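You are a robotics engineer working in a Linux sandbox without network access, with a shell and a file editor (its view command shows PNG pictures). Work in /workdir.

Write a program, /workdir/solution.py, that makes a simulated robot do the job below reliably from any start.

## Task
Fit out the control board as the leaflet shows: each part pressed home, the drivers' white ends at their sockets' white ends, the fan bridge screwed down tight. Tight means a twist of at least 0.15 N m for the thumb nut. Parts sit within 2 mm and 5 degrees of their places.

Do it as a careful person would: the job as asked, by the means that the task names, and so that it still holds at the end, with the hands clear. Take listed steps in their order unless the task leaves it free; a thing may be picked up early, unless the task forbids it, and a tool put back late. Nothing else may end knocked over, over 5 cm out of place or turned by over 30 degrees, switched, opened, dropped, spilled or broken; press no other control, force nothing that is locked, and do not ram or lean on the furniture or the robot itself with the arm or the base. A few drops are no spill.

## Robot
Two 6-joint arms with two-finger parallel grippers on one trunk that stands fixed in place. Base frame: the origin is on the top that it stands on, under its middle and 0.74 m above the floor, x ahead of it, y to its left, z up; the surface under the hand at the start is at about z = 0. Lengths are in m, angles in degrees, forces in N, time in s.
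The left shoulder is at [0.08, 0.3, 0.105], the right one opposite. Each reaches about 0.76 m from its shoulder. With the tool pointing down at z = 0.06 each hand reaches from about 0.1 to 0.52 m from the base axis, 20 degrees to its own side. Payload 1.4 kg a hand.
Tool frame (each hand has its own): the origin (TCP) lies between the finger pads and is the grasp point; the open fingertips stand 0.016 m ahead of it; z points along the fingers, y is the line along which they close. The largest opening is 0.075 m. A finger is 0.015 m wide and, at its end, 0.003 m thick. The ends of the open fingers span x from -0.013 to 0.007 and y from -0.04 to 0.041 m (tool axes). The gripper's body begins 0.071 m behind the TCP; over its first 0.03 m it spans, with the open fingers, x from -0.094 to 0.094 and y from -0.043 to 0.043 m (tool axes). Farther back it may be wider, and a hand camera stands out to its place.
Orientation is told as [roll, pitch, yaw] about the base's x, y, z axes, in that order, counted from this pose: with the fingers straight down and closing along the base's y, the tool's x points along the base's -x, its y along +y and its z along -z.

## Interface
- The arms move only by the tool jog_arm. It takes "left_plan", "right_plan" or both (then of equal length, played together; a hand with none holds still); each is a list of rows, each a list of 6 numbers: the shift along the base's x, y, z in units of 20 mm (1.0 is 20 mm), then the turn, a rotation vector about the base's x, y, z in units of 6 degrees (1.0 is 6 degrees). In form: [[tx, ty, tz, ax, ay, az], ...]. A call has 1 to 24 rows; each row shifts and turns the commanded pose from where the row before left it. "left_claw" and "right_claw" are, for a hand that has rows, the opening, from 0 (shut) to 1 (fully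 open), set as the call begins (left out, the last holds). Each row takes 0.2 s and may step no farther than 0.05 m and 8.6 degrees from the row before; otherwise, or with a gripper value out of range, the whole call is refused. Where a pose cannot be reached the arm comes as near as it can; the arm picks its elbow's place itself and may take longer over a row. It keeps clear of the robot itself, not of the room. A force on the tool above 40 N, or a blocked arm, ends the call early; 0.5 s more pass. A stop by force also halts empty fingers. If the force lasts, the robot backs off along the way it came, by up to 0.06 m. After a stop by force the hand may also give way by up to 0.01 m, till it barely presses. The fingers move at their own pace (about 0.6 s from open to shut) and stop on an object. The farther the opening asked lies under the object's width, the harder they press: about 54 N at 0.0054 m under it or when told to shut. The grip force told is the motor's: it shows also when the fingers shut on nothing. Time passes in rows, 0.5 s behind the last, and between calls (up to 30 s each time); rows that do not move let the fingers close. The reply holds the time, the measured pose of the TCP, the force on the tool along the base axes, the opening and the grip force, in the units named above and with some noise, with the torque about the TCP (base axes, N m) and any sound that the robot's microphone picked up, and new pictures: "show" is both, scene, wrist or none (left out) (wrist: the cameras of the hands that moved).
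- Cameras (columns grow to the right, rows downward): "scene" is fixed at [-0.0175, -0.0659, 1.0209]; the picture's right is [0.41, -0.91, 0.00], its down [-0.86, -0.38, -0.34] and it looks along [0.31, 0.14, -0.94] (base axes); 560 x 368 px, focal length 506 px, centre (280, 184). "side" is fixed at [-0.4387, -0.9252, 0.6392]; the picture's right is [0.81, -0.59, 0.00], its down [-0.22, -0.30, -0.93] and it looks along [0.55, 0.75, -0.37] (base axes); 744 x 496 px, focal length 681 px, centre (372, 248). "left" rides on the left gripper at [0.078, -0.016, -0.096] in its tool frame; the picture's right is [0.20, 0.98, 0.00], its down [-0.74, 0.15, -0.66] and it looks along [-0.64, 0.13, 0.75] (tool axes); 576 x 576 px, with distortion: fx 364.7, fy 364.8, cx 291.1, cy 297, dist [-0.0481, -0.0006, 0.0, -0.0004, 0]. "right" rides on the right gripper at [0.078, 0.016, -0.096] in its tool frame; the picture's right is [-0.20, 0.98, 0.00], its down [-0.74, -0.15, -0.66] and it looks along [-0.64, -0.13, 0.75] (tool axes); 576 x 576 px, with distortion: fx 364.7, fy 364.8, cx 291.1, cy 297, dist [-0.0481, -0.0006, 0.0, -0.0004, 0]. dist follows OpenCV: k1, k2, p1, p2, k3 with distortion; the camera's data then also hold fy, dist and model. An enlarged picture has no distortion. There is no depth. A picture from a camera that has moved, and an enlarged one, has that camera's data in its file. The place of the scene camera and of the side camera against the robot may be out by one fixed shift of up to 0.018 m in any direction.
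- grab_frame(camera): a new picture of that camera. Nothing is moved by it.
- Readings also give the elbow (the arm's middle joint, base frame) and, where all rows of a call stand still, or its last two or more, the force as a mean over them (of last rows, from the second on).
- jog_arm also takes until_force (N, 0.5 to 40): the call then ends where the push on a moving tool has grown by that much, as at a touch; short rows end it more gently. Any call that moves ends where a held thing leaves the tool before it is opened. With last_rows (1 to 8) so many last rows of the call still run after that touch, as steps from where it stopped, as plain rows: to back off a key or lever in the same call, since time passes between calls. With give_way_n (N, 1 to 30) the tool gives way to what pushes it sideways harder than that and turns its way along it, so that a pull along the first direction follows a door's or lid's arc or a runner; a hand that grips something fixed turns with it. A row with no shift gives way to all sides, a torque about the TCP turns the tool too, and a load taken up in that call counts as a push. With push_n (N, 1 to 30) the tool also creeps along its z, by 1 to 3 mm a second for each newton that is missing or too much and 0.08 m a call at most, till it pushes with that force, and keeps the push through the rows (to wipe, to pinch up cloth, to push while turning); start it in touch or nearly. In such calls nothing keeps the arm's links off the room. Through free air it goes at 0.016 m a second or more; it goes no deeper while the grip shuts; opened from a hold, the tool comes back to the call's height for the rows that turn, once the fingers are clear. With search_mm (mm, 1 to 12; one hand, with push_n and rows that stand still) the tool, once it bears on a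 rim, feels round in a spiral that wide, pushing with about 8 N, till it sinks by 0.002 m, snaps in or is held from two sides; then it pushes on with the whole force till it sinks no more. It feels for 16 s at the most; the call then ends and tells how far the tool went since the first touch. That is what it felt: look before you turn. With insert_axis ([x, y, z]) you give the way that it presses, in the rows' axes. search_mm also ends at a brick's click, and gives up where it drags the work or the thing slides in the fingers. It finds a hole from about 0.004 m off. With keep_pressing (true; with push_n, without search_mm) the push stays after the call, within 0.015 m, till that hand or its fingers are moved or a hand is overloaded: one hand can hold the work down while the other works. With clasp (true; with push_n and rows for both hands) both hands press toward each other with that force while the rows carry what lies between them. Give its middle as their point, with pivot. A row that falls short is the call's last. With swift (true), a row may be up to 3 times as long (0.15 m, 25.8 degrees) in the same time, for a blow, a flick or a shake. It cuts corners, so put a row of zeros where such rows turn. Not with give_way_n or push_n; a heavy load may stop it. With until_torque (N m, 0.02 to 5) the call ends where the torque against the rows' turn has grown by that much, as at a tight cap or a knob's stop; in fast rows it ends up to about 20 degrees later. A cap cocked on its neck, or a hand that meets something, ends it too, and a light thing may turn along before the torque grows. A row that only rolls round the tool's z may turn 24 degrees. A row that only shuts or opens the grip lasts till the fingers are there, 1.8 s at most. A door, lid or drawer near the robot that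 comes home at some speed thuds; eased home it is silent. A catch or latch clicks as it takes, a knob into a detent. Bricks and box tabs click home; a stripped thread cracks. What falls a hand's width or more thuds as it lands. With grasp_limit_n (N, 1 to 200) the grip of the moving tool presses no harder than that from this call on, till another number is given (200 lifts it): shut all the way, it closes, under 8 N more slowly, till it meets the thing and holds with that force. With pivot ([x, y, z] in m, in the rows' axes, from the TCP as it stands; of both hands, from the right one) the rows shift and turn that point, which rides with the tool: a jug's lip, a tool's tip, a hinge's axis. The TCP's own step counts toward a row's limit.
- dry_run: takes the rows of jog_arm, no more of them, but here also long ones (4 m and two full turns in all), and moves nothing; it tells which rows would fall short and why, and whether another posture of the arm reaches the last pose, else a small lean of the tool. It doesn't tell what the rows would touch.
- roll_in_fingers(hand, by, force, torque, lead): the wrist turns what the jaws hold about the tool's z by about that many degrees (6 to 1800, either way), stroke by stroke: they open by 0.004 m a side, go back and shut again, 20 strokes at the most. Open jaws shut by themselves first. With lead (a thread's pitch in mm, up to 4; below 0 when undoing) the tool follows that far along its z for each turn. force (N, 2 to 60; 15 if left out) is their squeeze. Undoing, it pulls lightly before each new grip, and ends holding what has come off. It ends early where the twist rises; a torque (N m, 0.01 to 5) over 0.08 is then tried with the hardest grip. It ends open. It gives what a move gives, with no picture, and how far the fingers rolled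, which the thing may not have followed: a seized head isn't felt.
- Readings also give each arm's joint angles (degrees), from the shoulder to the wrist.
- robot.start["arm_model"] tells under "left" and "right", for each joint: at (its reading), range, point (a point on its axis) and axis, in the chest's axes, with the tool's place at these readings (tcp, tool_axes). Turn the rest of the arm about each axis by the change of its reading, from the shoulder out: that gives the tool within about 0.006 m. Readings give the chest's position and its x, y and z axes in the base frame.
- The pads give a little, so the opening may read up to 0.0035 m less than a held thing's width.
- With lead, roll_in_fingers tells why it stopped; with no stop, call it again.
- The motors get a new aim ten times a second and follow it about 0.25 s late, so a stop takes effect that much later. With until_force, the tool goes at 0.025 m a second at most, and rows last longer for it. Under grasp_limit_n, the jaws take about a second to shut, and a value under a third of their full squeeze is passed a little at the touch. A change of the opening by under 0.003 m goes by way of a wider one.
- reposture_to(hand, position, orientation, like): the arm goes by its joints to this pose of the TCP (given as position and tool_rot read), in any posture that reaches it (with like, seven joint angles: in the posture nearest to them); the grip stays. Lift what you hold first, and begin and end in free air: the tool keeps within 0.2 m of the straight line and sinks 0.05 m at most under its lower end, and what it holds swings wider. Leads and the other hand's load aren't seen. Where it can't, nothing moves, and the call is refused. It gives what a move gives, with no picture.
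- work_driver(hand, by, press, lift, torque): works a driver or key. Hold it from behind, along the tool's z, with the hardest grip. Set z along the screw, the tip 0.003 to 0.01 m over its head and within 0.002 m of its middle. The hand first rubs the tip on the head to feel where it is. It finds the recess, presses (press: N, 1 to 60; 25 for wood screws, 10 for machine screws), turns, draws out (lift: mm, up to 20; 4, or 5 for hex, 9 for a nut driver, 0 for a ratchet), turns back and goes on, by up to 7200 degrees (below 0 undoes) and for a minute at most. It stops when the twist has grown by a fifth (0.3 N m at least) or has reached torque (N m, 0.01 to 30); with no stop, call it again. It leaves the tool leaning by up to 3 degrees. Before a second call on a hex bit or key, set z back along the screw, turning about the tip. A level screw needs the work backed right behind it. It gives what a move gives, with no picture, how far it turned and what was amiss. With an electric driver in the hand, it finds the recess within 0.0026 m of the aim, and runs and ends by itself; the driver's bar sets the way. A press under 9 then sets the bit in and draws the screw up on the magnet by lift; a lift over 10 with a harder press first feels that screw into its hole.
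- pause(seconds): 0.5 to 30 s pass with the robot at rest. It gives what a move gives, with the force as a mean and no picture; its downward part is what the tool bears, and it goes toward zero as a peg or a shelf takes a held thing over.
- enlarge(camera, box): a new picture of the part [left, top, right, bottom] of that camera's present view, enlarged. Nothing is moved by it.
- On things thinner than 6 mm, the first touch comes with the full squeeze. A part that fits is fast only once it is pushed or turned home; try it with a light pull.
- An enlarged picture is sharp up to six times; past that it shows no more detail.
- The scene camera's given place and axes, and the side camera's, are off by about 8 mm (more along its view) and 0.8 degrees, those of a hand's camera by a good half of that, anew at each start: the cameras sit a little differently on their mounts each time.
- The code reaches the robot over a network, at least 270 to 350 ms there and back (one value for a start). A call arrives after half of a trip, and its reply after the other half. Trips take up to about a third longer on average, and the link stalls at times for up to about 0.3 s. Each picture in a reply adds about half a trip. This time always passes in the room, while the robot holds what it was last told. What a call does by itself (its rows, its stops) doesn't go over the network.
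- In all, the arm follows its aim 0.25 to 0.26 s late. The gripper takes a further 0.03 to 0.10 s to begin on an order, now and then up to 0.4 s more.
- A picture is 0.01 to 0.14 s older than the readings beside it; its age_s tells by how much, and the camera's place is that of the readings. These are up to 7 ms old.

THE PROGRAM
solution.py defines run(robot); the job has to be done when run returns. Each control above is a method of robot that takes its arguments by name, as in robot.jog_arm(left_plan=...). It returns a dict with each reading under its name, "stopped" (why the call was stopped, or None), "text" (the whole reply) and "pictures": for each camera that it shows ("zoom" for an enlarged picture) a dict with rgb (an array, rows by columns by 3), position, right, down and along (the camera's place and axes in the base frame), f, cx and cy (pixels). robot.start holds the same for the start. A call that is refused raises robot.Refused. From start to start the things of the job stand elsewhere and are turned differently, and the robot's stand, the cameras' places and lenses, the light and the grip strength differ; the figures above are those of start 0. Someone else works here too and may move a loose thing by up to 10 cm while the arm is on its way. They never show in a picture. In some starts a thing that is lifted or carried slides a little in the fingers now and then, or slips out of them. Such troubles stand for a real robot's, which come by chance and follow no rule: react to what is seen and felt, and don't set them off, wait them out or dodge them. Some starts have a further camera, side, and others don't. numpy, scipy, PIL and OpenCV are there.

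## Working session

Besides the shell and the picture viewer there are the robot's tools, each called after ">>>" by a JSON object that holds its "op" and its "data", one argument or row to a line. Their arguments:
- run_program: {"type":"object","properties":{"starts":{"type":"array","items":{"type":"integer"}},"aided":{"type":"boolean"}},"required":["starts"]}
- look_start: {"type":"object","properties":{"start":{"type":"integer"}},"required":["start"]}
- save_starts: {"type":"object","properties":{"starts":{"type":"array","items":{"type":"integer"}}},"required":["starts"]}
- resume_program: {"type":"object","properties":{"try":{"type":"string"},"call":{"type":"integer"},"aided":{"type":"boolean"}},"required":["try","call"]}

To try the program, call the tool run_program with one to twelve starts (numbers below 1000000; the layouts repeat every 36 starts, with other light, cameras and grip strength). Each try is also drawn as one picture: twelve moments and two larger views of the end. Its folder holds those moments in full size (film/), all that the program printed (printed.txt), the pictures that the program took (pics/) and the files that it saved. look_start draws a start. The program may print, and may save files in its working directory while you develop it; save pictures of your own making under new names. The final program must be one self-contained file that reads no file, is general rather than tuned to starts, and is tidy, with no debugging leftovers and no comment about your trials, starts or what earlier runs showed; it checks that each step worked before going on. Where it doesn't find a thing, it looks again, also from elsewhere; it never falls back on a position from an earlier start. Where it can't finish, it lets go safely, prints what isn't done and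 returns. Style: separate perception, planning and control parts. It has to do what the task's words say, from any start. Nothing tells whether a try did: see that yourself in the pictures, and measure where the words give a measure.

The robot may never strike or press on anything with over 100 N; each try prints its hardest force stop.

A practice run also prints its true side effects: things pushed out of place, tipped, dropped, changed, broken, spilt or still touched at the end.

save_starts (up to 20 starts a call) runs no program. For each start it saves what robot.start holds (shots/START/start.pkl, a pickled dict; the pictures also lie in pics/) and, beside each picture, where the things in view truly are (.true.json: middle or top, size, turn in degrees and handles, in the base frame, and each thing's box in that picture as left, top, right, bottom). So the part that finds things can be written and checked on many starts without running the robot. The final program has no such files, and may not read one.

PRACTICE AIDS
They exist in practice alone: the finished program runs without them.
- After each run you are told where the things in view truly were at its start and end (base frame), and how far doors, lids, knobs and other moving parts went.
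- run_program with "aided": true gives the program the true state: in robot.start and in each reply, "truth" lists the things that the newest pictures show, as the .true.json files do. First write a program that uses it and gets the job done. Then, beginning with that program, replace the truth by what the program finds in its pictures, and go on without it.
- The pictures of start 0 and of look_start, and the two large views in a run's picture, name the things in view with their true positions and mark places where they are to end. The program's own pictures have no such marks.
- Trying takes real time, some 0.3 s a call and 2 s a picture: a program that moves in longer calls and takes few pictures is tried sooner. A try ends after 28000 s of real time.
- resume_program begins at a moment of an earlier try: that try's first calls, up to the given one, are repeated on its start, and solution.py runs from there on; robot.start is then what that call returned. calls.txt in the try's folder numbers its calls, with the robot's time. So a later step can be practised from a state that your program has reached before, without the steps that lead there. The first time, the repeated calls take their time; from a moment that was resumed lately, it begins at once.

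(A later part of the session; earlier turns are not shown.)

```bash
cd /workdir; grep -v "^left board\|^right board" runs/012_start0/debug.txt | cut -c1-200
```

```text
left gripper [ 13.1   0.8 -12.    0.1  -0.2   0.2] 0.56
right gripper [ 8.   1.5 -6.9 -0.1  0.2 -0.2] 0.53
inspect blue driver ev [662. 647. 307. 267. 220.] sup 0.87 off [-6.34  0.99 -0.37] up [ 0. -0.  1.] low 5.1
== driver X right cost 1.8 lean -40.0 -40.0 origin [ 6.5  -0.   18.86]
  refit [ 2.9  2.4 -0.5  0.7 -0.6 -0.6] 0.15 low 4.4
SETBACK the blue driver is no longer where it was
inspect blue driver ev [818. 692. 480. 275. 228.] sup 0.85 off [-7.75  2.24 -0.82] up [-0.  0.  1.] low -0.3
== driver X left cost 0.9 lean -0.0 0.0 origin [-2.   0.  20.5]
  refit [ 1.1 -1.1 -0.4  0.4 -0.5 -0. ] 0.85 low -0.8
  at grasp [-1.4  0.5 -1.2 -0.3  0.4  0.2] [ 2.8 -2.2 -0.5]
  gap 14.4 of 15.2 [-1.3  0.6 -1.1 -0.3  0.4  0.3]
  in hand [-1.14  0.05 -0.57  0.44 -0.58  0.17] 0.56 y -1.21 [0.11 0.06 0.2  0.17 0.26 0.12]
  in hand [ 0.09 -0.04 -0.15  0.14  0.    0.07] 0.56 y -1.24 [0.16 0.08 0.27 0.24 0.43 0.21]
  board [ 1.72  0.89 -1.11] [-0.23 -0.07  0.16] 0.86 1724
  in hand [ 0.05 -0.06 -0.05  0.2   0.05  0.06] 0.61 y -1.27 [0.17 0.08 0.29 0.24 0.49 0.23]
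  board [-0.54 -0.01  0.04] [ 0.05 -0.01 -0.11] 0.83 1489
  in hand [ 0.01 -0.04 -0.06  0.05 -0.03  0.06] 0.61 y -1.30 [0.17 0.08 0.29 0.23 0.47 0.23]
  board [-0.4   0.23 -0.35] [ 0.09  0.07 -0.01] 0.84 1500
  in hand [ 0.01 -0.   -0.02 -0.05 -0.01  0.06] 0.61 y -1.31 [0.17 0.08 0.29 0.23 0.47 0.22]
  board [0.24 0.58 0.06] [0.05 0.01 0.06] 0.85 1528
  in hand [ 0.   -0.02  0.02  0.09  0.05  0.01] 0.62 y -1.32 [0.17 0.08 0.29 0.23 0.47 0.22]
  board [0.35 0.17 0.48] [ 0.02 -0.06  0.04] 0.84 1541
  lined up 3 [ 0.04 -1.25 -1.89 -0.44 -0.02 -1.16]
   over part-seat [ 0.41 -1.53  7.1  -0.8  -0.31 -1.17] F [ 0.5 -0.4  0.7] lead [ 0.05 -0.13  0.14  0.66  0.7  -0.14] gap 14.4
   lowered part-seat [ 0.05 -1.69  5.52 -0.81 -0.15 -1.17] F [ 0.6 -0.8  2.4] lead [-0.    1.1  -0.24  0.85  0.55 -0.19] gap 14.4
   push 5 part-seat [-0.09 -1.03  4.69 -0.55 -0.2  -1.22] F [-1.8  0.6  2.2] lead [-0.13  1.32  0.64  0.41  1.23 -0.29] gap 14.4
   push 10 part-seat [ 0.43 -1.42  2.58 -0.55 -0.2  -1.22] F [ 3.1 -2.6  9.4] lead [-0.    2.53  1.44  0.44  2.52 -0.31] gap 14.4
   [107 jog_arm] heard: snap
   push 15 part-seat [ 0.63 -0.88 -2.21 -0.45 -0.2  -1.26] F [ 1.  -1.  11.8] lead [ 0.08  4.    1.48  0.79  3.49 -0.27] gap 14.4
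   push 20 part-seat [ 0.62 -0.88 -2.96 -0.34 -0.18 -1.26] F [ 1.  -2.2 17.8] lead [-0.08  5.43  3.13 -0.37  4.53 -0.49] gap 14.4
   push 27 part-seat [-1.08 -0.77 -5.59  0.09  0.19 -1.45] F [ 1.8 -2.3 24.2] lead [-0.19  7.11  4.16 -0.97  5.86 -0.45] gap 14.4
   relaxed part-seat [-0.99 -2.03 -1.09 -0.37  0.04 -1.44] F [-3.5  1.5  2.2] lead [ 0.    0.41  0.48  0.22  0.76 -0.21] gap 14.4
  in hand [ 0.02 -0.01 -0.04  0.03  0.01 -0.04] 0.6 y -1.33 [0.18 0.09 0.29 0.27 0.5  0.23]
  board [-0.81 -0.53 -1.36] [ 0.1   0.01 -0.19] 0.83 1596
   seen part-seat [-0.09 -1.56  0.54 -0.56  0.01 -1.21] F [-3.5  1.5  2.2] lead [ 0.05  0.45  0.45  0.27  0.79 -0.19] gap 14.4
  board [ 0.4  -1.18  1.37] [-0.24 -0.14  0.06] 0.86 1940
  refit [-0.1  0.1  0.5 -1.5  0.4 -1. ] 0.8 low 18.3
   final [-0.09  0.05  0.46 -1.5   0.42 -0.99]
inspect blue driver ev [834. 832. 282. 266.  85.] sup 0.88 off [-6.32  1.94 -0.74] up [-0. -0.  1.] low -0.3
== driver Y right cost 1.9 lean -40.0 -40.0 origin [ 6.5  -0.   18.86]
  refit [-3.7  1.  -0.4  0.5 -0.1 -0.1] 0.76 low -0.7
  at grasp [ 0.7 -0.  -3.5 -0.1 -0.3 -0.3] [2.2 6.7 0.8]
  gap 14.4 of 15.2 [ 0.6 -0.2 -3.7 -0.2 -0.3 -0.3]
  in hand [-0.82 -1.1   0.09  0.71  0.55  0.74] 0.82 y -0.51 [0.09 0.02 0.12 0.08 0.15 0.07]
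  in hand [ 0.01 -0.01  0.07  0.01  0.31 -0.12] 0.84 y -0.51 [0.18 0.04 0.22 0.17 0.3  0.16]
  board [1.32 0.09 0.04] [-0.03 -0.17  0.04] 0.74 1751
  in hand [ 0.05  0.01 -0.02 -0.07  0.17  0.01] 0.82 y -0.50 [0.18 0.05 0.23 0.18 0.33 0.16]
  board [-0.28  0.14 -0.36] [ 0.01  0.04 -0.03] 0.68 1725
  lined up 1 [ 0.24  0.03  0.06 -0.21  0.15 -0.02]
   over part-seat [ 0.5   0.4   9.02  0.1  -0.09 -0.02] F [-0.1 -0.2 -0.1] lead [-0.02 -0.02  0.17 -0.19  0.04 -0.07] gap 14.4
   lowered part-seat [ 0.48  0.08  4.69 -0.49  0.27 -0.  ] F [0.6 0.7 2.7] lead [-0.09  0.69  0.22 -0.12 -0.1   0.09] gap 14.4
   push 5 part-seat [ 0.05  0.17  3.77 -0.51  0.43  0.05] F [-1.5 -1.6  4.1] lead [-0.02  1.36  1.08  0.65 -1.53  0.13] gap 14.4
   push 10 part-seat [-0.85  0.92  1.71 -0.46  0.74  0.11] F [-0.2 -0.4 10.8] lead [-0.16  2.64  2.25  1.27 -3.19  0.28] gap 14.4
   push 15 part-seat [-1.75  1.46  0.2  -0.42  0.85  0.27] F [-1.7 -2.9 16.1] lead [-0.09  4.27  3.19  2.02 -5.04  0.75] gap 14.4
   push 20 part-seat [-2.33  1.68 -1.57 -0.16  0.89  0.36] F [-3.2 -4.1 22.7] lead [ 0.07  5.92  4.02  2.98 -6.63  0.95] gap 14.4
   push 27 part-seat [-4.64 -0.26 -8.35 -0.42  1.25  0.46] F [-3.1 -3.3 28.3] lead [-0.11  7.49  4.99  4.16 -8.94  1.12] gap 14.4
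   relaxed part-seat [-0.18  0.34  2.43 -0.09 -0.21 -0.02] F [-1.8 -1.8  4.2] lead [ 0.07  0.94  0.85 -0.61 -1.16 -0.02] gap 14.4
  in hand [ 0.06  0.04 -0.07 -0.18  0.   -0.02] 0.74 y -0.47 [0.2  0.05 0.25 0.2  0.35 0.18]
  board [-0.76  0.43 -0.93] [0.07 0.13 0.12] 0.67 1756
   seen part-seat [ 0.5   0.04  3.97 -0.01 -0.34 -0.  ] F [-1.8 -1.8  4.2] lead [ 0.13  1.    0.91 -0.69 -1.1  -0.02] gap 14.4
  board [ 0.43 -0.2   0.53] [-0.08 -0.12 -0.08] 0.75 2083
  refit [-0.8 -0.  -0.6  0.3  1.1 -2. ] 0.23 low 17.3
SETBACK the blue driver is no longer where it was
inspect blue fuse ev [272. 270. 225. 224. 170.] sup 0.68 off [-10.2   -5.19   0.54] up [-0.01 -1.    0.05] low 0.2
no direct
inspect red fuse ev [271. 270. 268. 268. 165.] sup 0.75 off [-8.31 -2.79  0.75] up [0.   1.   0.06] low 0.5
no direct
inspect relay ev [542. 541. 430. 429. 330.] sup 0.87 off [-9.07 -3.7  -0.71] up [0. 0. 1.] low -0.9
== relay right cost 0.2 lean -0.0 0.0 origin [-2.   0.  21.5]
  refit [-0.4  1.2 -0.4 -0.1  0.2 -0.1] 0.78 low -1.2
  at grasp [-0.  -0.1 -1.4 -0.5 -0.1  0.2] [1.8 1.  0.2]
  gap 21.8 of 22.6 [-0.1 -0.1 -1.4 -0.5 -0.1  0.2]
  in hand [-0.93 -1.11  0.5   1.28  0.01  0.61] 0.67 y -0.87 [0.12 0.06 0.17 0.16 0.14 0.19]
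  in hand [ 0.17 -0.04 -0.27  0.18 -0.17 -0.11] 0.74 y -0.89 [0.16 0.08 0.22 0.21 0.2  0.25]
  board [ 1.13 -0.23 -1.22] [ 0.08 -0.17 -0.03] 0.77 1516
  in hand [ 0.13 -0.02 -0.17  0.13 -0.05 -0.04] 0.73 y -0.90 [0.18 0.09 0.24 0.23 0.24 0.28]
  board [-0.51  0.43 -0.23] [0.04 0.05 0.07] 0.74 1468
  in hand [ 0.06 -0.   -0.11  0.12 -0.05  0.04] 0.74 y -0.89 [0.18 0.09 0.24 0.23 0.23 0.27]
  board [-0.63 -0.43 -0.09] [-0.11  0.03  0.05] 0.75 1482
  in hand [ 0.06 -0.   -0.11  0.1  -0.06  0.  ] 0.77 y -0.89 [0.18 0.11 0.24 0.26 0.23 0.3 ]
  board [0.15 0.26 0.  ] [ 0.02 -0.04 -0.07] 0.76 1443
  in hand [ 0.02 -0.   -0.04  0.03 -0.01 -0.  ] 0.77 y -0.89 [0.18 0.12 0.24 0.28 0.23 0.31]
  board [ 0.19  0.04 -0.13] [ 0.01 -0.03  0.  ] 0.75 1475
  lined up 3 [-0.16  0.1   0.67 -0.78  0.51  0.06]
   over part-seat [ 0.32  0.57 12.69 -0.49  0.08  0.07] F [-0.2 -0.1 -0.4] lead [-0.05  0.03  0.07 -0.23 -0.03 -0.15] gap 21.5
   lowered part-seat [-0.85 -0.75  6.33 -1.46  1.24  0.04] F [-1.8 -1.3  2.8] lead [-0.04  1.03  0.34 -0.6  -0.17 -0.02] gap 21.5
   push 5 part-seat [-0.62 -1.13  6.25 -1.58  1.16  0.04] F [2.4 0.5 4.1] lead [ 0.    1.04  0.73 -0.41  0.53 -0.06] gap 21.5
   push 10 part-seat [-0.56 -1.35  5.7  -1.7   1.18 -0.  ] F [-0.9 -1.1  6.8] lead [-0.06  2.03  1.5  -0.68  1.27 -0.19] gap 21.5
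   push 15 part-seat [-0.92 -1.66  3.61 -1.92  1.49 -0.01] F [-1.6 -1.2 10.9] lead [ 0.03  2.86  2.21 -0.97  2.01 -0.15] gap 21.5
   push 20 part-seat [-0.49 -1.47  1.81 -1.99  1.55 -0.01] F [-0.5  0.2 15.6] lead [ 0.02  4.06  2.85 -1.12  2.67 -0.21] gap 21.5
   [204 jog_arm] heard: snap
   push 27 part-seat [-0.52 -1.64 -2.58 -2.29  1.93 -0.05] F [ 0.   0.5 21.3] lead [ 0.02  5.21  3.82 -1.45  3.62 -0.36] gap 21.5
   relaxed part-seat [-0.78 -1.12  0.06 -2.07  1.93 -0.05] F [-2.9 -1.7 -1.1] lead [ 0.05  0.25  0.32 -0.64  0.21  0.04] gap 21.5
  in hand [-0.01  0.01  0.   -0.02 -0.04  0.01] 0.76 y -0.88 [0.16 0.12 0.22 0.27 0.21 0.28]
  board [-0.29 -0.22  0.16] [ 0.17 -0.04  0.04] 0.77 1156
   seen part-seat [ 0.   -0.54  0.23 -2.18  1.84 -0.13] F [-2.9 -1.7 -1.1] lead [ 0.02  0.21  0.43 -0.64  0.17 -0.03] gap 21.5
  board [-0.22  0.33 -0.36] [-0.23  0.09 -0.03] 0.72 1504
  refit [-0.5  0.1  0.8 -0.3  0.7  0.6] 0.83 low 18.4
   final [-0.49  0.09  0.84 -0.34  0.75  0.58]
inspect plug ev [299. 275. 191. 172.  99.] sup 0.83 off [-11.62  -5.08  -0.94] up [ 0.01 -0.01  1.  ] low -0.5
== BED plug right cost 1.3 lean -29.0 -30.0 origin [ 5.75 -0.   20.  ]
  refit [-0.2  0.7  0.1  0.6  0.  -0.4] 0.74 low -0.4
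  at grasp [ 0.1 -0.6  0.4 -0.4 -0.6 -0.1] [ 2.5 -0.8  0.1]
  gap 16.3 of 17.1 [ 0.1 -0.6  0.1 -0.4 -0.5 -0.1]
  in hand [-1.42 -0.69  1.44  0.48 -0.84  0.65] 0.72 y -0.52 [0.11 0.03 0.16 0.14 0.18 0.19]
  in hand [-0.03 -0.11  0.04  0.16  0.29 -0.31] 0.71 y -0.60 [0.18 0.05 0.26 0.24 0.35 0.32]
  board [ 1.05  0.46 -0.6 ] [ 0.11 -0.16 -0.01] 0.77 1788
  in hand [-0.04 -0.02 -0.    0.08 -0.19 -0.18] 0.68 y -0.60 [0.19 0.05 0.27 0.26 0.36 0.33]
  board [-0.18  0.05  0.39] [ 0.04 -0.02  0.02] 0.76 1500
  in hand [-0.04 -0.01  0.05 -0.02 -0.05 -0.06] 0.69 y -0.61 [0.18 0.05 0.26 0.26 0.35 0.32]
  board [-0.06  0.08 -0.15] [0.02 0.03 0.06] 0.76 1464
  lined up 2 [ 0.06  0.11 -0.13 -0.28 -0.11  0.11]
   over part-seat [ 0.23  0.51 10.74  0.06 -0.31  0.12] F [ 0.6 -0.3 -0.3] lead [ 0.04 -0.16  0.12 -0.07 -0.01  0.  ] gap 16.3
   lowered part-seat [ 0.89 -0.16  5.04 -0.78 -0.13  0.04] F [-2.1 -5.6  0.5] lead [-0.11  0.6   0.26 -0.04 -0.32  0.01] gap 16.3
   push 5 part-seat [ 0.36 -0.09  4.58 -0.75  0.03  0.07] F [-1.3 -4.5  3.9] lead [ 0.02  1.33  0.95  0.45 -1.08  0.17] gap 16.3
   push 10 part-seat [-0.91  0.67  2.92 -0.72  0.29 -0.01] F [ 0.3 -1.7  9.2] lead [-0.16  2.61  2.08  0.63 -2.35  0.08] gap 16.3
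   push 15 part-seat [-1.8   0.7  -0.   -0.84  0.62  0.02] F [-1.2 -2.7 13.4] lead [-0.01  3.99  2.96  1.17 -3.57  0.46] gap 16.3
   [241 jog_arm] heard: snap
   push 20 part-seat [-2.37  0.68 -4.73 -1.18  0.91  0.02] F [-1.4 -2.9 17.3] lead [-0.04  5.15  4.03  1.46 -4.9   0.61] gap 16.3
   push 27 part-seat [-4.42 -0.78 -9.89 -1.69  1.41  0.11] F [-2.1 -3.7 24.3] lead [-0.07  7.38  5.09  1.71 -6.52  0.93] gap 16.3
   relaxed part-seat [-0.68  0.64 -2.09 -1.23  0.29 -0.08] F [-0.6 -2.9  1.9] lead [ 0.19  0.55  0.71 -0.32 -0.86  0.11] gap 16.3
  in hand [-0.02 -0.02  0.    0.08  0.04 -0.06] 0.55 y -0.62 [0.24 0.08 0.31 0.35 0.47 0.35]
  board [-1.58  0.97 -0.95] [0.03 0.14 0.25] 0.72 1468
   seen part-seat [ 1.02 -0.14 -0.52 -1.33  0.19 -0.33] F [-0.6 -2.9  1.9] lead [ 0.2   0.55  0.85 -0.43 -0.84  0.01] gap 16.3
  board [ 0.91 -0.5   0.69] [-0.03 -0.13 -0.2 ] 0.76 1907
  refit [-0.2  0.1  0.2 -0.3 -0.7 -0.1] 0.63 low 17.9
   final [-0.24  0.15  0.22 -0.32 -0.66 -0.12]
inspect plug ev [295. 294. 183. 120. 100.] sup 0.82 off [-10.3   -4.05  -1.05] up [-0.    0.01  1.  ] low -0.5
== HEAD plug right cost 0.7 lean -5.0 -5.0 origin [ 0.65 -0.   20.97]
  refit [ 1.1 -0.2 -0.6  0.2 -0.2 -0. ] 0.78 low -1.1
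  at grasp [-1.1 -0.7  0.6 -0.6  0.   0.1] [ 2.2  1.3 -0.5]
  gap 16.3 of 17.1 [-1.3 -0.3  0.2 -0.6  0.1  0. ]
  in hand [-0.15 -2.04  0.44  0.59 -2.13 -1.3 ] 0.64 y -0.62 [0.13 0.04 0.21 0.13 0.15 0.2 ]
  in hand [ 0.22  0.04  0.01 -0.19  1.03  0.02] 0.76 y -0.59 [0.17 0.06 0.26 0.23 0.28 0.29]
  board [ 0.2   0.69 -0.97] [ 0.23 -0.16  0.02] 0.79 1800
  in hand [-0.12 -0.   -0.09 -0.01 -0.73  0.09] 0.78 y -0.59 [0.18 0.06 0.27 0.25 0.28 0.3 ]
  board [-0.21  0.    0.18] [-0.   -0.06  0.04] 0.76 1733
  in hand [-0.03  0.01  0.02 -0.   -0.03  0.07] 0.78 y -0.59 [0.18 0.07 0.27 0.26 0.27 0.3 ]
  board [-0.02 -0.04 -0.46] [0.02 0.04 0.02] 0.78 1737
  lined up 2 [-0.12  0.26  1.1  -1.04 -0.4   0.62]
   over part-seat [ 0.1   0.77 11.97 -0.73 -0.68  0.63] F [-2.2 -2.9 -1.3] lead [ 0.02 -0.25  0.13 -0.15 -0.06 -0.23] gap 16.3
   lowered part-seat [ 0.49  0.29  6.06 -1.53 -0.19  0.62] F [ 0.2 -1.   1.2] lead [-0.08  0.58  0.5  -0.24 -0.33 -0.13] gap 16.3
   push 5 part-seat [ 0.29 -0.11  5.68 -1.69 -0.25  0.66] F [-2.8 -2.6  2.5] lead [-0.07  1.19  0.68 -0.    0.27 -0.16] gap 16.3
   push 10 part-seat [ 0.33 -0.11  3.77 -1.77 -0.17  0.66] F [2.7 0.7 7.9] lead [ 0.01  2.33  1.52 -0.03  0.9  -0.1 ] gap 16.3
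   push 15 part-seat [-0.23 -0.37  1.42 -1.97 -0.07  0.63] F [ 1.5 -1.1 11.5] lead [-0.07  3.75  2.22 -0.17  1.32 -0.2 ] gap 16.3
   [278 jog_arm] heard: snap
   push 20 part-seat [-0.46 -0.36 -3.11 -2.26  0.12  0.6 ] F [ 2.5  1.2 17.7] lead [-0.05  4.8   3.06 -0.17  1.79 -0.18] gap 16.3
   push 27 part-seat [-0.96 -0.52 -4.89 -2.39  0.27  0.64] F [-2.7 -3.6 22.5] lead [-0.03  7.05  4.3  -0.72  2.58 -0.02] gap 16.3
   relaxed part-seat [-0.26  0.35 -1.28 -2.03 -0.01  0.62] F [ 0.1 -1.1  1.5] lead [ 0.14  0.21  0.33 -0.26 -0.05 -0.11] gap 16.3
  in hand [ 0.08  0.02 -0.05  0.01  0.25  0.2 ] 0.68 y -0.57 [0.22 0.08 0.3  0.33 0.44 0.34]
  board [-0.9   0.56 -0.55] [ 0.   -0.02  0.22] 0.76 1544
   seen part-seat [ 0.7  -0.05 -0.33 -2.01  0.24  0.2 ] F [ 0.1 -1.1  1.5] lead [ 0.16  0.16  0.44 -0.32 -0.07 -0.13] gap 16.3
  board [0.3  0.18 0.39] [-0.03  0.07 -0.18] 0.8 2116
  refit [-0.3  0.2  0.6 -0.9  0.3  0.2] 0.69 low 18.1
   final [-0.26  0.16  0.55 -0.86  0.34  0.15]
end 285 606.4 685.5174412727356
```

```bash
cd /workdir; ls; wc -l src/*.py dev/*.py; cat dev/build.sh; cat src/00_head.py src/10_geometry.py src/15_kinematics.py src/20_models.py
```

```text
__pycache__
dev
pics
runs
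shots
solution.py
src
start0
tmp
    18 src/00_head.py
   175 src/10_geometry.py
    74 src/15_kinematics.py
   179 src/20_models.py
   266 src/30_fit.py
   179 src/40_calibration.py
    52 src/45_parts.py
   179 src/50_space.py
   159 src/55_grasps.py
   159 src/60_control.py
   194 src/70_job.py
    61 dev/ba.py
    23 dev/e1.py
    43 dev/e2.py
    25 dev/env.py
    72 dev/hooks.py
    74 dev/models0.py
    13 dev/mont.py
    22 dev/p1.py
    30 dev/p2.py
    36 dev/p3.py
    17 dev/p4.py
    30 dev/p5.py
    26 dev/p6.py
    30 dev/p7.py
    15 dev/plotj.py
   129 dev/probe_lib.py
    24 dev/t1.py
    13 dev/t10.py
    23 dev/t2.py
    37 dev/t3.py
    10 dev/t4.py
    14 dev/t5.py
    62 dev/t6.py
     7 dev/t7.py
    18 dev/t8.py
    43 dev/t9.py
    12 dev/tile.py
    31 dev/truth.py
    27 dev/util.py
  2601 total
#!/bin/bash
# build.sh [dev files...]: sources, then any development additions
cd /workdir; cat src/*.py "$@" > solution.py; python3 -m py_compile solution.py && wc -l solution.py
"""Fits out the control board: drivers, fuses, relay, plugs, fan bridge and thumb nuts.

Sections: geometry, models of the things, perception, planning, control, the job.
Lengths are in mm and angles in degrees; a pose is a 4 x 4 matrix.
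"""
import itertools
import os
from dataclasses import dataclass, replace
from functools import lru_cache

os.environ.setdefault("OPENBLAS_NUM_THREADS", "1")

import cv2
import numpy as np
from numpy.lib.stride_tricks import sliding_window_view
from scipy.spatial.transform import Rotation

cv2.setNumThreads(1)


# ======================================================================================
# Geometry
# ======================================================================================

EX, EY, EZ = np.eye(3)


def unit(v):
    return v / (np.linalg.norm(v, axis=-1, keepdims=True) + 1e-12)


def rot(vector):
    """Rotation matrix of a rotation vector in degrees."""
    return cv2.Rodrigues(np.radians(np.asarray(vector, float)))[0]


def rotvec(matrix):
    return Rotation.from_matrix(matrix[:3, :3]).as_rotvec(degrees=True)


def angle_between(a, b):
    return float(np.degrees(np.arccos(np.clip(unit(a) @ unit(b), -1, 1))))


def rot_between(a, b):
    """The smallest rotation that takes direction a to direction b."""
    axis = np.cross(a, b)
    if np.linalg.norm(axis) < 1e-9:
        axis = np.cross(a, EY if abs(a[1]) < 0.9 else EX)
    return rot(unit(axis) * angle_between(a, b))


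def pose(position=(0, 0, 0), rotation=None):
    out = np.eye(4)
    out[:3, 3] = position
    if rotation is not None:
        out[:3, :3] = rotation
    return out


def inv(T):
    return pose(-T[:3, :3].T @ T[:3, 3], T[:3, :3].T)


def apply(T, points):
    return np.asarray(points, float) @ T[:3, :3].T + T[:3, 3]


def shifted(T, offset):
    return pose(T[:3, 3] + offset, T[:3, :3])


def nudged(T, step):
    """T shifted by step[:3] and turned about its own origin by step[3:]."""
    return pose(T[:3, 3] + step[:3], rot(step[3:]) @ T[:3, :3])


def difference(A, B):
    """The step with which nudged(B, step) is A."""
    return np.r_[A[:3, 3] - B[:3, 3], rotvec(A[:3, :3] @ B[:3, :3].T)]


def pose_gap(A, B):
    """Distance and angle between two poses."""
    step = difference(A, B)
    return float(np.linalg.norm(step[:3])), float(np.linalg.norm(step[3:]))


class Solid:
    """A convex prism: a polygon drawn out along one axis from lo to hi, where it may end smaller.

    Its edges are rounded by `radius`; a `decal` is a flat marking, of which only the outline
    shows; `fine` marks detail that is left out of coarse searches.
    """

    def __init__(self, polygon, axis, lo, hi, material, radius=0.0, decal=False, fine=False, ending=None):
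        count = len(polygon)
        self.corners = np.zeros((2 * count, 3))
        self.corners[:, [k for k in range(3) if k != axis]] = np.r_[polygon, polygon if ending is None else ending]
        self.corners[:, axis] = np.repeat([lo, hi], count)
        first, last = self.corners[:count], self.corners[count:]
        sides = unit(np.cross(np.roll(first, -1, axis=0) - first, last - first))
        sides *= np.sign(np.sum(sides * (first - self.corners.mean(0)), axis=1))[:, None]
        self.normals = np.r_[sides, np.outer([-1, 1], np.eye(3)[axis] * np.sign(hi - lo))]
        self.offsets = (self.normals @ self.corners.T).max(axis=1)
        # An edge is: two corners, two faces, and whether the surface is smooth across it.
        self.edges = [(count + i, count + (i + 1) % count, i, count + 1, 0) for i in range(count)]
        if not decal:
            self.edges += [(i, (i + 1) % count, i, count, 0) for i in range(count)]
            self.edges += [(i, count + i, (i - 1) % count, i, int(count > 8)) for i in range(count)]
        self.material, self.radius, self.decal, self.fine = material, radius, decal, fine


def rectangle(u, v, width, height):
    return [(u + a * width / 2, v + b * height / 2) for a, b in ((-1, -1), (1, -1), (1, 1), (-1, 1))]


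def circle(u, v, diameter, sides=16, phase=0.0):
    angles = np.radians(phase) + np.arange(sides) * 2 * np.pi / sides
    return np.c_[u + diameter / 2 * np.cos(angles), v + diameter / 2 * np.sin(angles)]


def block(x, y, width, depth, bottom, top, material, **options):
    return Solid(rectangle(x, y, width, depth), 2, bottom, top, material, **options)


def marking(polygon, axis, level, outward, material, **options):
    return Solid(polygon, axis, level, level + 0.03 * outward, material, decal=True, **options)


class Shape:
    """A rigid thing made of solids, ready for casting rays and for tracing its edges."""

    def __init__(self, solids):
        self.solids = solids
        most = max(len(s.normals) for s in solids)
        self.faces_each = most
        self.normals = np.zeros((len(solids), most, 3))
        self.offsets = np.ones((len(solids), most))
        ends, faces, flags = [], [], []
        for i, s in enumerate(solids):
            self.normals[i, :len(s.normals)] = s.normals
            self.offsets[i, :len(s.normals)] = s.offsets
            edges = np.array(s.edges)
            ends.append(s.corners[edges[:, :2]])
            faces.append(edges[:, 2:4] + i * most)
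            flags.append(np.c_[edges[:, 4], np.tile([s.radius, s.decal, s.fine], (len(edges), 1))])
        self.ends, self.edge_faces, flags = (np.concatenate(v) for v in (ends, faces, flags))
        self.smooth, self.decal, self.fine = (flags[:, k] > 0 for k in (0, 2, 3))
        self.radius = flags[:, 1]
        self.face_normals = self.normals.reshape(-1, 3)
        self.face_offsets = self.offsets.ravel()
        self.face_materials = np.repeat([MATERIAL_INDEX[s.material] for s in solids], most)
        self.lo = np.array([s.corners.min(0) for s in solids])
        self.hi = np.array([s.corners.max(0) for s in solids])
        pick = np.array(list(itertools.product((False, True), repeat=3)))
        self.boxes = np.where(pick, self.hi[:, None], self.lo[:, None])
        self.corners = np.concatenate([s.corners for s in solids if not s.decal])
        self.centre = (self.lo.min(0) + self.hi.max(0)) / 2
        self.reach = np.linalg.norm(self.corners - self.centre, axis=1).max()

    def cast(self, in_camera, slopes):
        """First face (-1: none) and its depth on each ray (x/z, y/z) of the camera."""
        face, depth = np.full(len(slopes), -1), np.full(len(slopes), np.inf)
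        boxes = apply(in_camera, self.boxes)
        flat = boxes[..., :2] / np.maximum(boxes[..., 2:], 1.0)
        lo, hi = flat.min(1), flat.max(1)
        x, y = slopes[:, :1], slopes[:, 1:]
        ray, solid = np.nonzero((x > lo[:, 0]) & (x < hi[:, 0]) & (y > lo[:, 1]) & (y < hi[:, 1]))
        if not len(ray):
            return face, depth
        eye = inv(in_camera)[:3, 3]
        directions = np.c_[slopes, np.ones(len(slopes))] @ in_camera[:3, :3]
        rate = np.einsum("pfk,pk->pf", self.normals[solid], directions[ray]) + 1e-12
        reach = (self.offsets - self.normals @ eye)[solid] / rate
        entries = np.where(rate < 0, reach, -np.inf)
        first, near = entries.argmax(1), entries.max(1)
        hits = np.flatnonzero((near > 0) & (near < np.where(rate > 0, reach, np.inf).min(1)))
        hits = hits[np.argsort(-near[hits])]
        face[ray[hits]] = solid[hits] * self.faces_each + first[hits]
        depth[ray[hits]] = near[hits]
        return face, depth

    def edge_points(self, edge, share, eye):
        """Points on edges as seen from the eye; rounded edges lie a little inside."""
        start, end = self.ends[edge, 0], self.ends[edge, 1]
        points = start + (end - start) * share[:, None]
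        normals = self.face_normals[self.edge_faces[edge]]
        both = normals.sum(1)
        grazing = unit(np.cross(end - start, points - eye))
        grazing *= np.sign(np.sum(grazing * both, axis=1))[:, None]
        crease = (np.einsum("pfk,pk->pf", normals, eye - points) > 0).all(1)
        return points + self.radius[edge, None] * (np.where(crease[:, None], unit(both), grazing) - both)


class Kinematics:
    """The six joints of one arm in closed form."""

    def __init__(self, model, chest):
        moving = [i for i, (lo, hi) in enumerate(model["range"]) if hi - lo > 5]
        self.at, self.range = np.array(model["at"])[moving], np.array(model["range"])[moving]
        self.points = (np.array(model["point"])[moving] + chest) * 1000
        self.axes = unit(np.array(model["axis"], float)[moving])
        self.tool = pose((np.array(model["tcp"]) + chest) * 1000, Rotation.from_matrix(np.array(model["tool_axes"]).T).as_matrix())
        P, A = self.points, self.axes
        wrist = P[4] + A[4] * ((P[5] - P[4]) @ A[4])
        self.wrist = apply(inv(self.tool), wrist)
        self.base = np.array([P[0, 0], P[0, 1], P[1, 2]])
        self.shoulder = np.linalg.norm((P[1] - P[0])[:2])
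        self.upper, self.fore, self.hand = (np.linalg.norm(v) for v in (P[2] - P[1], P[3] - P[2], wrist - P[3]))
        raw = self._angles(self.tool)
        side = np.array([-np.sin(raw[0]), np.cos(raw[0]), 0])
        self.sign = np.sign([A[0, 2], *(A[1:4] @ side), A[4] @ np.cross(side, EZ), A[5] @ self.tool[:3, 2]])
        self.zero = self.at - self.sign * np.degrees(raw)

    def _angles(self, tools):
        R = tools[..., :3, :3]
        wrist = tools[..., :3, 3] + R @ self.wrist - self.base
        heading = np.arctan2(wrist[..., 1], wrist[..., 0])
        out = np.stack([np.cos(heading), np.sin(heading), 0 * heading], -1)
        along = R[..., 2]
        lean = np.arcsin(np.clip(along[..., 1] * out[..., 0] - along[..., 0] * out[..., 1], -1, 1))
        dip = np.arctan2(-along[..., 2], np.sum(along * out, -1))
        dip = np.where(dip < -np.pi / 2, dip + 2 * np.pi, dip)
        r = np.sum(wrist * out, -1) - self.shoulder - self.hand * np.cos(dip)
        h = wrist[..., 2] + self.hand * np.sin(dip)
        fold = (r * r + h * h - self.upper ** 2 - self.fore ** 2) / (2 * self.upper * self.fore)
        elbow = np.arccos(np.where(np.abs(fold) <= 1, fold, np.nan))
        shoulder = -np.arctan2(h, r) - np.arctan2(self.fore * np.sin(elbow), self.upper + self.fore * fold)
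        up = out * np.sin(dip)[..., None] + EZ * np.cos(dip)[..., None]
        roll = np.arctan2(np.sum(up * R[..., 1], -1), -np.sum(up * R[..., 0], -1))
        return np.stack([heading, shoulder, elbow, dip - shoulder - elbow, lean, roll], -1)

    def joints(self, tools):
        """Joint angles for one tool pose or a stack of them; nan where out of reach."""
        return self.zero + self.sign * np.degrees(self._angles(tools))

    def margin(self, q):
        """Degrees that the joints keep from their limits (negative: out of reach)."""
        return np.nan_to_num(np.minimum(q - self.range[:, 0], self.range[:, 1] - q).min(-1), nan=-99.0)

    def chain(self, q):
        """A point on each joint's axis, each axis, and the tool pose."""
        T, points, axes = np.eye(4), [], []
        for point, axis, angle in zip(self.points, self.axes, q - self.at):
            points.append(apply(T, point))
            axes.append(T[:3, :3] @ axis)
            turn = rot(axis * angle)
            T = T @ pose(point - turn @ point, turn)
        return np.array(points), np.array(axes), T @ self.tool

    def forward(self, q):
        return self.chain(q)[2]

    def jacobian(self, q, point):
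        """Shift of a point that rides with the tool, and the tool's turn, per degree of each joint."""
        points, axes, _ = self.chain(q)
        return np.r_[np.radians(np.cross(axes, point - points)).T, axes.T]

    def limbs(self, tools):
        """Shoulder, elbow, forearm's end, wrist and wrist motor for a stack of tool poses."""
        heading, shoulder, elbow, bend = np.moveaxis(self._angles(tools)[..., :4, None], -2, 0)
        out = np.cos(heading) * EX + np.sin(heading) * EY
        dips = [shoulder, shoulder + elbow, shoulder + elbow + bend, shoulder + elbow + bend - np.pi / 2]
        links = [length * (out * np.cos(dip) - EZ * np.sin(dip))
                 for length, dip in zip((self.upper, self.fore, self.hand, 45.0), dips)]
        return np.cumsum(np.stack([self.base + self.shoulder * out] + links, -2), axis=-2)


# ======================================================================================
# Models of the things
# ======================================================================================
# A part's frame has its origin in the plane on which it sits when home, z up, -y to the front.
# The board's frame has its origin on the printed face, x to the right and y to the back.

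MATERIALS = {  # colour, rank of brightness
    "ground": ((100, 103, 110), 2), "black": ((45, 45, 47), 1), "slot": ((12, 12, 12), -1),
    "white": ((225, 225, 218), 4), "metal": ((185, 187, 190), 3), "brass": ((170, 130, 45), 2),
    "blue": ((30, 75, 175), 2), "gold": ((200, 135, 30), 2), "sky": ((40, 125, 205), 2),
    "red": ((210, 35, 35), 2), "yellow": ((230, 170, 25), 3), "green": ((60, 150, 75), 3),
    "orange": ((230, 110, 30), 3), "pcb": ((25, 105, 55), 2), "tan": ((200, 150, 90), 3),
    "pink": ((232, 150, 165), 3),
}
MATERIAL_INDEX = {name: i for i, name in enumerate(MATERIALS)}
HUES = unit(np.array([colour for colour, _ in MATERIALS.values()], float))
SHADE_RANK = np.array([rank for _, rank in MATERIALS.values()])

BOARD_HEIGHT = 15.6
DRIVER_X, PLUG_X, FUSE_X, RELAY_X, POST_X = (-45, -15, 15, 45), (-68, -36), (-3, 30), 66, (-76, 76)
BACK_ROW, FRONT_ROW = 30, -28
POST_TOP, STUD_TOP, PLATE = 31, 43, 4


def blade(middle, width, length, bevel=1.0):
    half = width / 2
    side = [(half, 0), (half, bevel - length), (half - 0.8 * bevel, -length)]
    return [(middle + u, v) for u, v in side] + [(middle - u, v) for u, v in side[::-1]]


def lettering(lines, level, width):
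    """Strokes of print along polylines."""
    strokes = []
    for line in lines:
        for a, b in zip(np.array(line[:-1]), np.array(line[1:])):
            aside = unit(b - a)[::-1] * [width / 2, -width / 2]
            strokes.append(marking([a - aside, b - aside, b + aside, a + aside], 2, level, 1, "black", fine=True))
    return strokes


def driver_solids(colour):
    solids = [block(0, 0, 15.2, 20.4, 0, 2.45, "black"), block(0, 0, 15.2, 20.4, 2.45, 4.05, colour),
              block(0, -8.05, 15.2, 4.3, 4.05, 9, "white", radius=0.3), block(0, 2.3, 14, 14.6, 4.05, 7, colour)]
    solids += [block((k - 2.5) * 2.55, 2.3, 1.25, 14.6, 7, 17, colour, fine=0 < k < 5) for k in range(6)]
    return solids + [block(x, (k - 3.5) * 2.54, 0.75, 0.75, -6, 0, "brass", fine=0 < k < 7)
                     for x in (-6.35, 6.35) for k in range(8)]


def plug_solids():
    solids = [block(0, 0, 17.1, 11.9, 0, 15, "green", radius=0.5)]
    solids += [Solid(blade(x, width, 7.9), 1, -3.45, 3.45, "green") for x, width in ((-3.66, 6.5), (4.38, 4.5))]
    for x in (-3.8, 3.8):
        solids += [marking(rectangle(x, 1, 4.55, 5.1), 2, 15, 1, "black"),
                   Solid(circle(x, 9.05, 4.3), 1, -5.95, -6.45, "metal"),
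                   marking(rectangle(x, 9.05, 4.1, 0.8), 1, -6.45, -1, "black", fine=True)]
    return solids


def relay_solids():
    two = np.array([(-4.55, 2.4), (-4.1, 3.0), (-3.3, 3.0), (-2.85, 2.3), (-4.6, 0.25), (-2.45, 0.25)])
    nought = circle(-1.0, -2.65, 2.0, 8, 22.5) * [0.92, 1.5] + [-0.1, 1.32]
    text = [two + [0, 1.05], two + [0, -4.3], np.r_[nought, nought[:1]],
            [(-0.4, 1.05), (-0.4, 4.3), (-2.0, 1.95), (0.35, 1.95)], [(2.1, 4.35), (3.35, 1.1), (4.6, 4.35)],
            [(2.1, -4.3), (3.35, -1.0), (4.6, -4.3)], [(2.6, -3.2), (4.1, -3.2)]]
    return ([block(0, 0, 22.6, 15.2, 0, 25.1, "yellow", radius=0.9)] + lettering(text, 25.2, 0.6)
            + [Solid(blade(0, 6.4, 9, 1.2), 0, x - 0.4, x + 0.4, "metal") for x in (-8, 2.4, 7.4)])


def fuse_solids(colour):
    solids = [block(0, 0, 18.55, 4.2, 0, 10.3, colour, radius=0.4), block(0, 0, 19.1, 4.9, 10.3, 12.4, colour, radius=0.4)]
    return solids + [Solid(blade(x, 5.3, 6.5), 1, -0.35, 0.35, "metal") for x in (-4.65, 4.65)]


def nut_solids():
    return [Solid(circle(0, 0, 11.2, 24), 2, 0, 10.8, "metal"), Solid(circle(0, 0, 22.2, 32), 2, 10.8, 21.2, "metal"),
            marking(circle(0, 0, 20.4, 32), 2, 22, 1, "white"), marking(circle(0, 0, 5.7), 2, 22.03, 1, "black")]


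def bridge_solids():
    solids = [block(0, 0, 172, 44.2, 0, PLATE + 0.2, "orange", radius=0.5)]
    for side in (-1, 1):
        x = 24 * side
        solids += [marking(circle(76 * side, 0, 6.6), 2, PLATE + 0.2, 1, "black"), block(x, 0, 39.7, 39.7, PLATE, 14, "black"),
                   marking(circle(x, 0, 17.1, 24), 2, 14, 1, "white")]
        solids += [marking(circle(x + a, b, 4.5, 12), 2, 14.3, 1, "metal", fine=True) for a in (-16, 16) for b in (-16, 16)]
    return solids


def board_solids():
    def socket(x, y, width, depth, height, material, holes, inside="slot"):
        return [block(x, y, width, depth, 0, height, material)] + [
            marking(rectangle(x + at, y, *size), 2, height, 1, inside, fine=True) for at, *size in holes]

    solids = [block(0, 3, 180, 114.6, -1.6, 0, "pcb"), block(0, 3, 196, 124, -BOARD_HEIGHT, 6 - BOARD_HEIGHT, "pcb", radius=2)]
    for x in DRIVER_X:
        solids += socket(x, BACK_ROW, 18.9, 24, 8.5, "black", [(-6.35, 3.1, 20.85), (6.35, 3.1, 20.85)])
        solids += [block(x, BACK_ROW - 13.27, 18.9, 2.55, 0, 8.45, "white"), Solid(circle(x, 54, 6.35), 2, 0, 7.5, "metal", radius=0.4)]
    for x in PLUG_X:
        solids += socket(x, FRONT_ROW, 18.9, 12.9, 10, "green", [(-3.66, 8.6, 9.1), (4.44, 6.6, 9.1)], "pcb")
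    for x in FUSE_X:
        solids += socket(x, FRONT_ROW, 21.3, 7.3, 10, "black", [(-4.65, 7.7, 3.3), (4.65, 7.7, 3.3)])
    solids += socket(RELAY_X, FRONT_ROW, 24.1, 16.9, 11, "black", [(x, 3.3, 8.9) for x in (-8, 2.4, 7.4)])
    for x in POST_X:
        solids += [Solid(circle(x, BACK_ROW, 10, 6, 30), 2, 0, POST_TOP, "brass"),
                   Solid(circle(x, BACK_ROW, 5.05), 2, POST_TOP, STUD_TOP - 1.1, "metal"),
                   marking(circle(x, BACK_ROW, 3.1), 2, STUD_TOP, 1, "white"), marking(circle(np.sign(x) * 94.1, 3, 6), 2, -8, 1, "metal")]
        solids += [marking(circle(np.sign(x) * 85, y, 5), 2, 1.6, 1, "metal") for y in (-49, 55)]
    for first, count in ((-80, 11), (32, 9)):
        for k, y in itertools.product(range(count), (0, -9)):
            solids += [block(first + 6 * k, y, 3.4, 1.7, 0, 0.63, "metal", fine=True),
                       marking(rectangle(first + 6 * k, y, 2.14, 1.7), 2, 0.63, 1, "tan" if y and k % 2 == 0 else "black", fine=True)]
    return solids + [block(0, -3, 14, 14, 0, 1.3, "black"), block(0, -3, 17, 12.2, 0, 0.6, "metal"),
                     block(0, -3, 12.2, 17, 0, 0.6, "metal"), block(18.1, -3, 10.3, 4, 0, 2.9, "metal", radius=1)]


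def stand_solids():
    solids = [block(0, 0, 140, 96, 0, 5, "metal", radius=1)]
    for x, y, width, depth, *hole in ((-44, 22, 26, 12, 17, 3), (0, 22, 26, 12, 17, 3), (44, 22, 30, 18, 21, 9),
                                      (-26, -22, 24, 17, 15, 8), (26, -22, 24, 17, 15, 8)):
        solids += [block(x, y, width, depth, 5, 16, "metal"), marking(rectangle(x, y, *hole), 2, 16, 1, "ground")]
    return solids


@dataclass(eq=False)
class Kind:
    """A sort of part.

    Each of its `holds` is a pair of faces for the fingers: the heading of the line across them, their
    distance apart, their length, and their lower and upper edges. `pins` is how far the part goes into
    its place, `turns` are the turns about z that leave it the same, and `rests` the axes that may point
    up when it is set down. One that may only stand upright is only gripped from straight above.
    """
    name: str
    shape: Shape
    colour: str
    holds: tuple
    pins: float
    turns: tuple = (0,)
    rests: tuple = (EZ, EX, -EX, EY, -EY)


BLUE_DRIVER, GOLD_DRIVER = (Kind(f"{colour} driver", Shape(driver_solids(colour)), colour,
                                 ((0, 15.2, 19, 0, 14), (90, 20.4, 15, 0, 9)), 6) for colour in ("blue", "gold"))
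BLUE_FUSE, RED_FUSE = (Kind(f"{name} fuse", Shape(fuse_solids(colour)), colour, ((0, 19.1, 4.6, 0, 12.4), (90, 4.9, 18, 0, 12.4)),
                            6.5, (0, 180), (EY, -EY)) for name, colour in (("blue", "sky"), ("red", "red")))
RELAY = Kind("relay", Shape(relay_solids()), "yellow", ((0, 22.6, 14, 0, 25), (90, 15.2, 21, 0, 25)), 9)
PLUG = Kind("plug", Shape(plug_solids()), "green", ((0, 17.1, 11.5, 0, 15), (90, 12.4, 16, 0, 15)), 7.9)
BRIDGE = Kind("fan bridge", Shape(bridge_solids()), "orange", ((90, 44.2, 30, 0, 6),), STUD_TOP - POST_TOP, (0, 180), (EZ,))
NUT = Kind("thumb nut", Shape(nut_solids()), None, tuple((heading, 22.2, 10, 11, 21.5) for heading in range(0, 180, 15)),
           STUD_TOP - POST_TOP - PLATE, tuple(range(0, 360, 15)), (EZ,))
BOARD, STAND = Shape(board_solids()), Shape(stand_solids())

# The leaflet's steps in their order: what goes where on the board.
STEPS = (
    [(f"driver {name}", kind, (x, BACK_ROW, 8.5)) for name, kind, x in
     zip(("X", "Y", "Z", "FEED"), 3 * [BLUE_DRIVER] + [GOLD_DRIVER], DRIVER_X)],
    [("15 A fuse", BLUE_FUSE, (FUSE_X[0], FRONT_ROW, 10)), ("10 A fuse", RED_FUSE, (FUSE_X[1], FRONT_ROW, 10))],
    [("relay", RELAY, (RELAY_X, FRONT_ROW, 11))] + [(f"{name} plug", PLUG, (x, FRONT_ROW, 10)) for name, x in zip(("BED", "HEAD"), PLUG_X)],
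    [("fan bridge", BRIDGE, (0, BACK_ROW, POST_TOP))],
    [(f"{name} nut", NUT, (x, BACK_ROW, POST_TOP + PLATE)) for name, x in zip(("left", "right"), POST_X)],
)

# Sections of a finger in the tool's frame: z, back and front x, inner and outer y beyond half the opening.
FINGER = np.array([(16, -6.1, 4.5, 0, 1.8), (14.5, -6.3, 6.2, 0, 2.65), (3.15, -16.9, 5.7, 0.1, 5.06),
                   (-10.7, -28.8, 5.8, 0.75, 7.44), (-27, -44.1, 7.4, 1.8, 12.2), (-47, -76, 7.3, 3.0, 20.5),
                   (-52, -94, 7.3, 3.2, 21.8), (-69, -94, 7.3, 3.2, 21.8)])
FULL_OPENING = 75.0


@lru_cache(maxsize=None)
def gripper_shape(opening):
    solids = [block(-44, 0, 100, 90, -90, -69, "black")]
    for side in (-1, 1):
        sections = [[(x, side * (opening / 2 + y)) for x, y in ((back, inner), (front, inner), (front, outer), (back, outer))]
                    for _, back, front, inner, outer in FINGER]
        solids += [Solid(sections[i], 2, FINGER[i, 0], FINGER[i + 1, 0], "black", ending=sections[i + 1]) for i in range(len(FINGER) - 1)]
    return Shape(solids)
```

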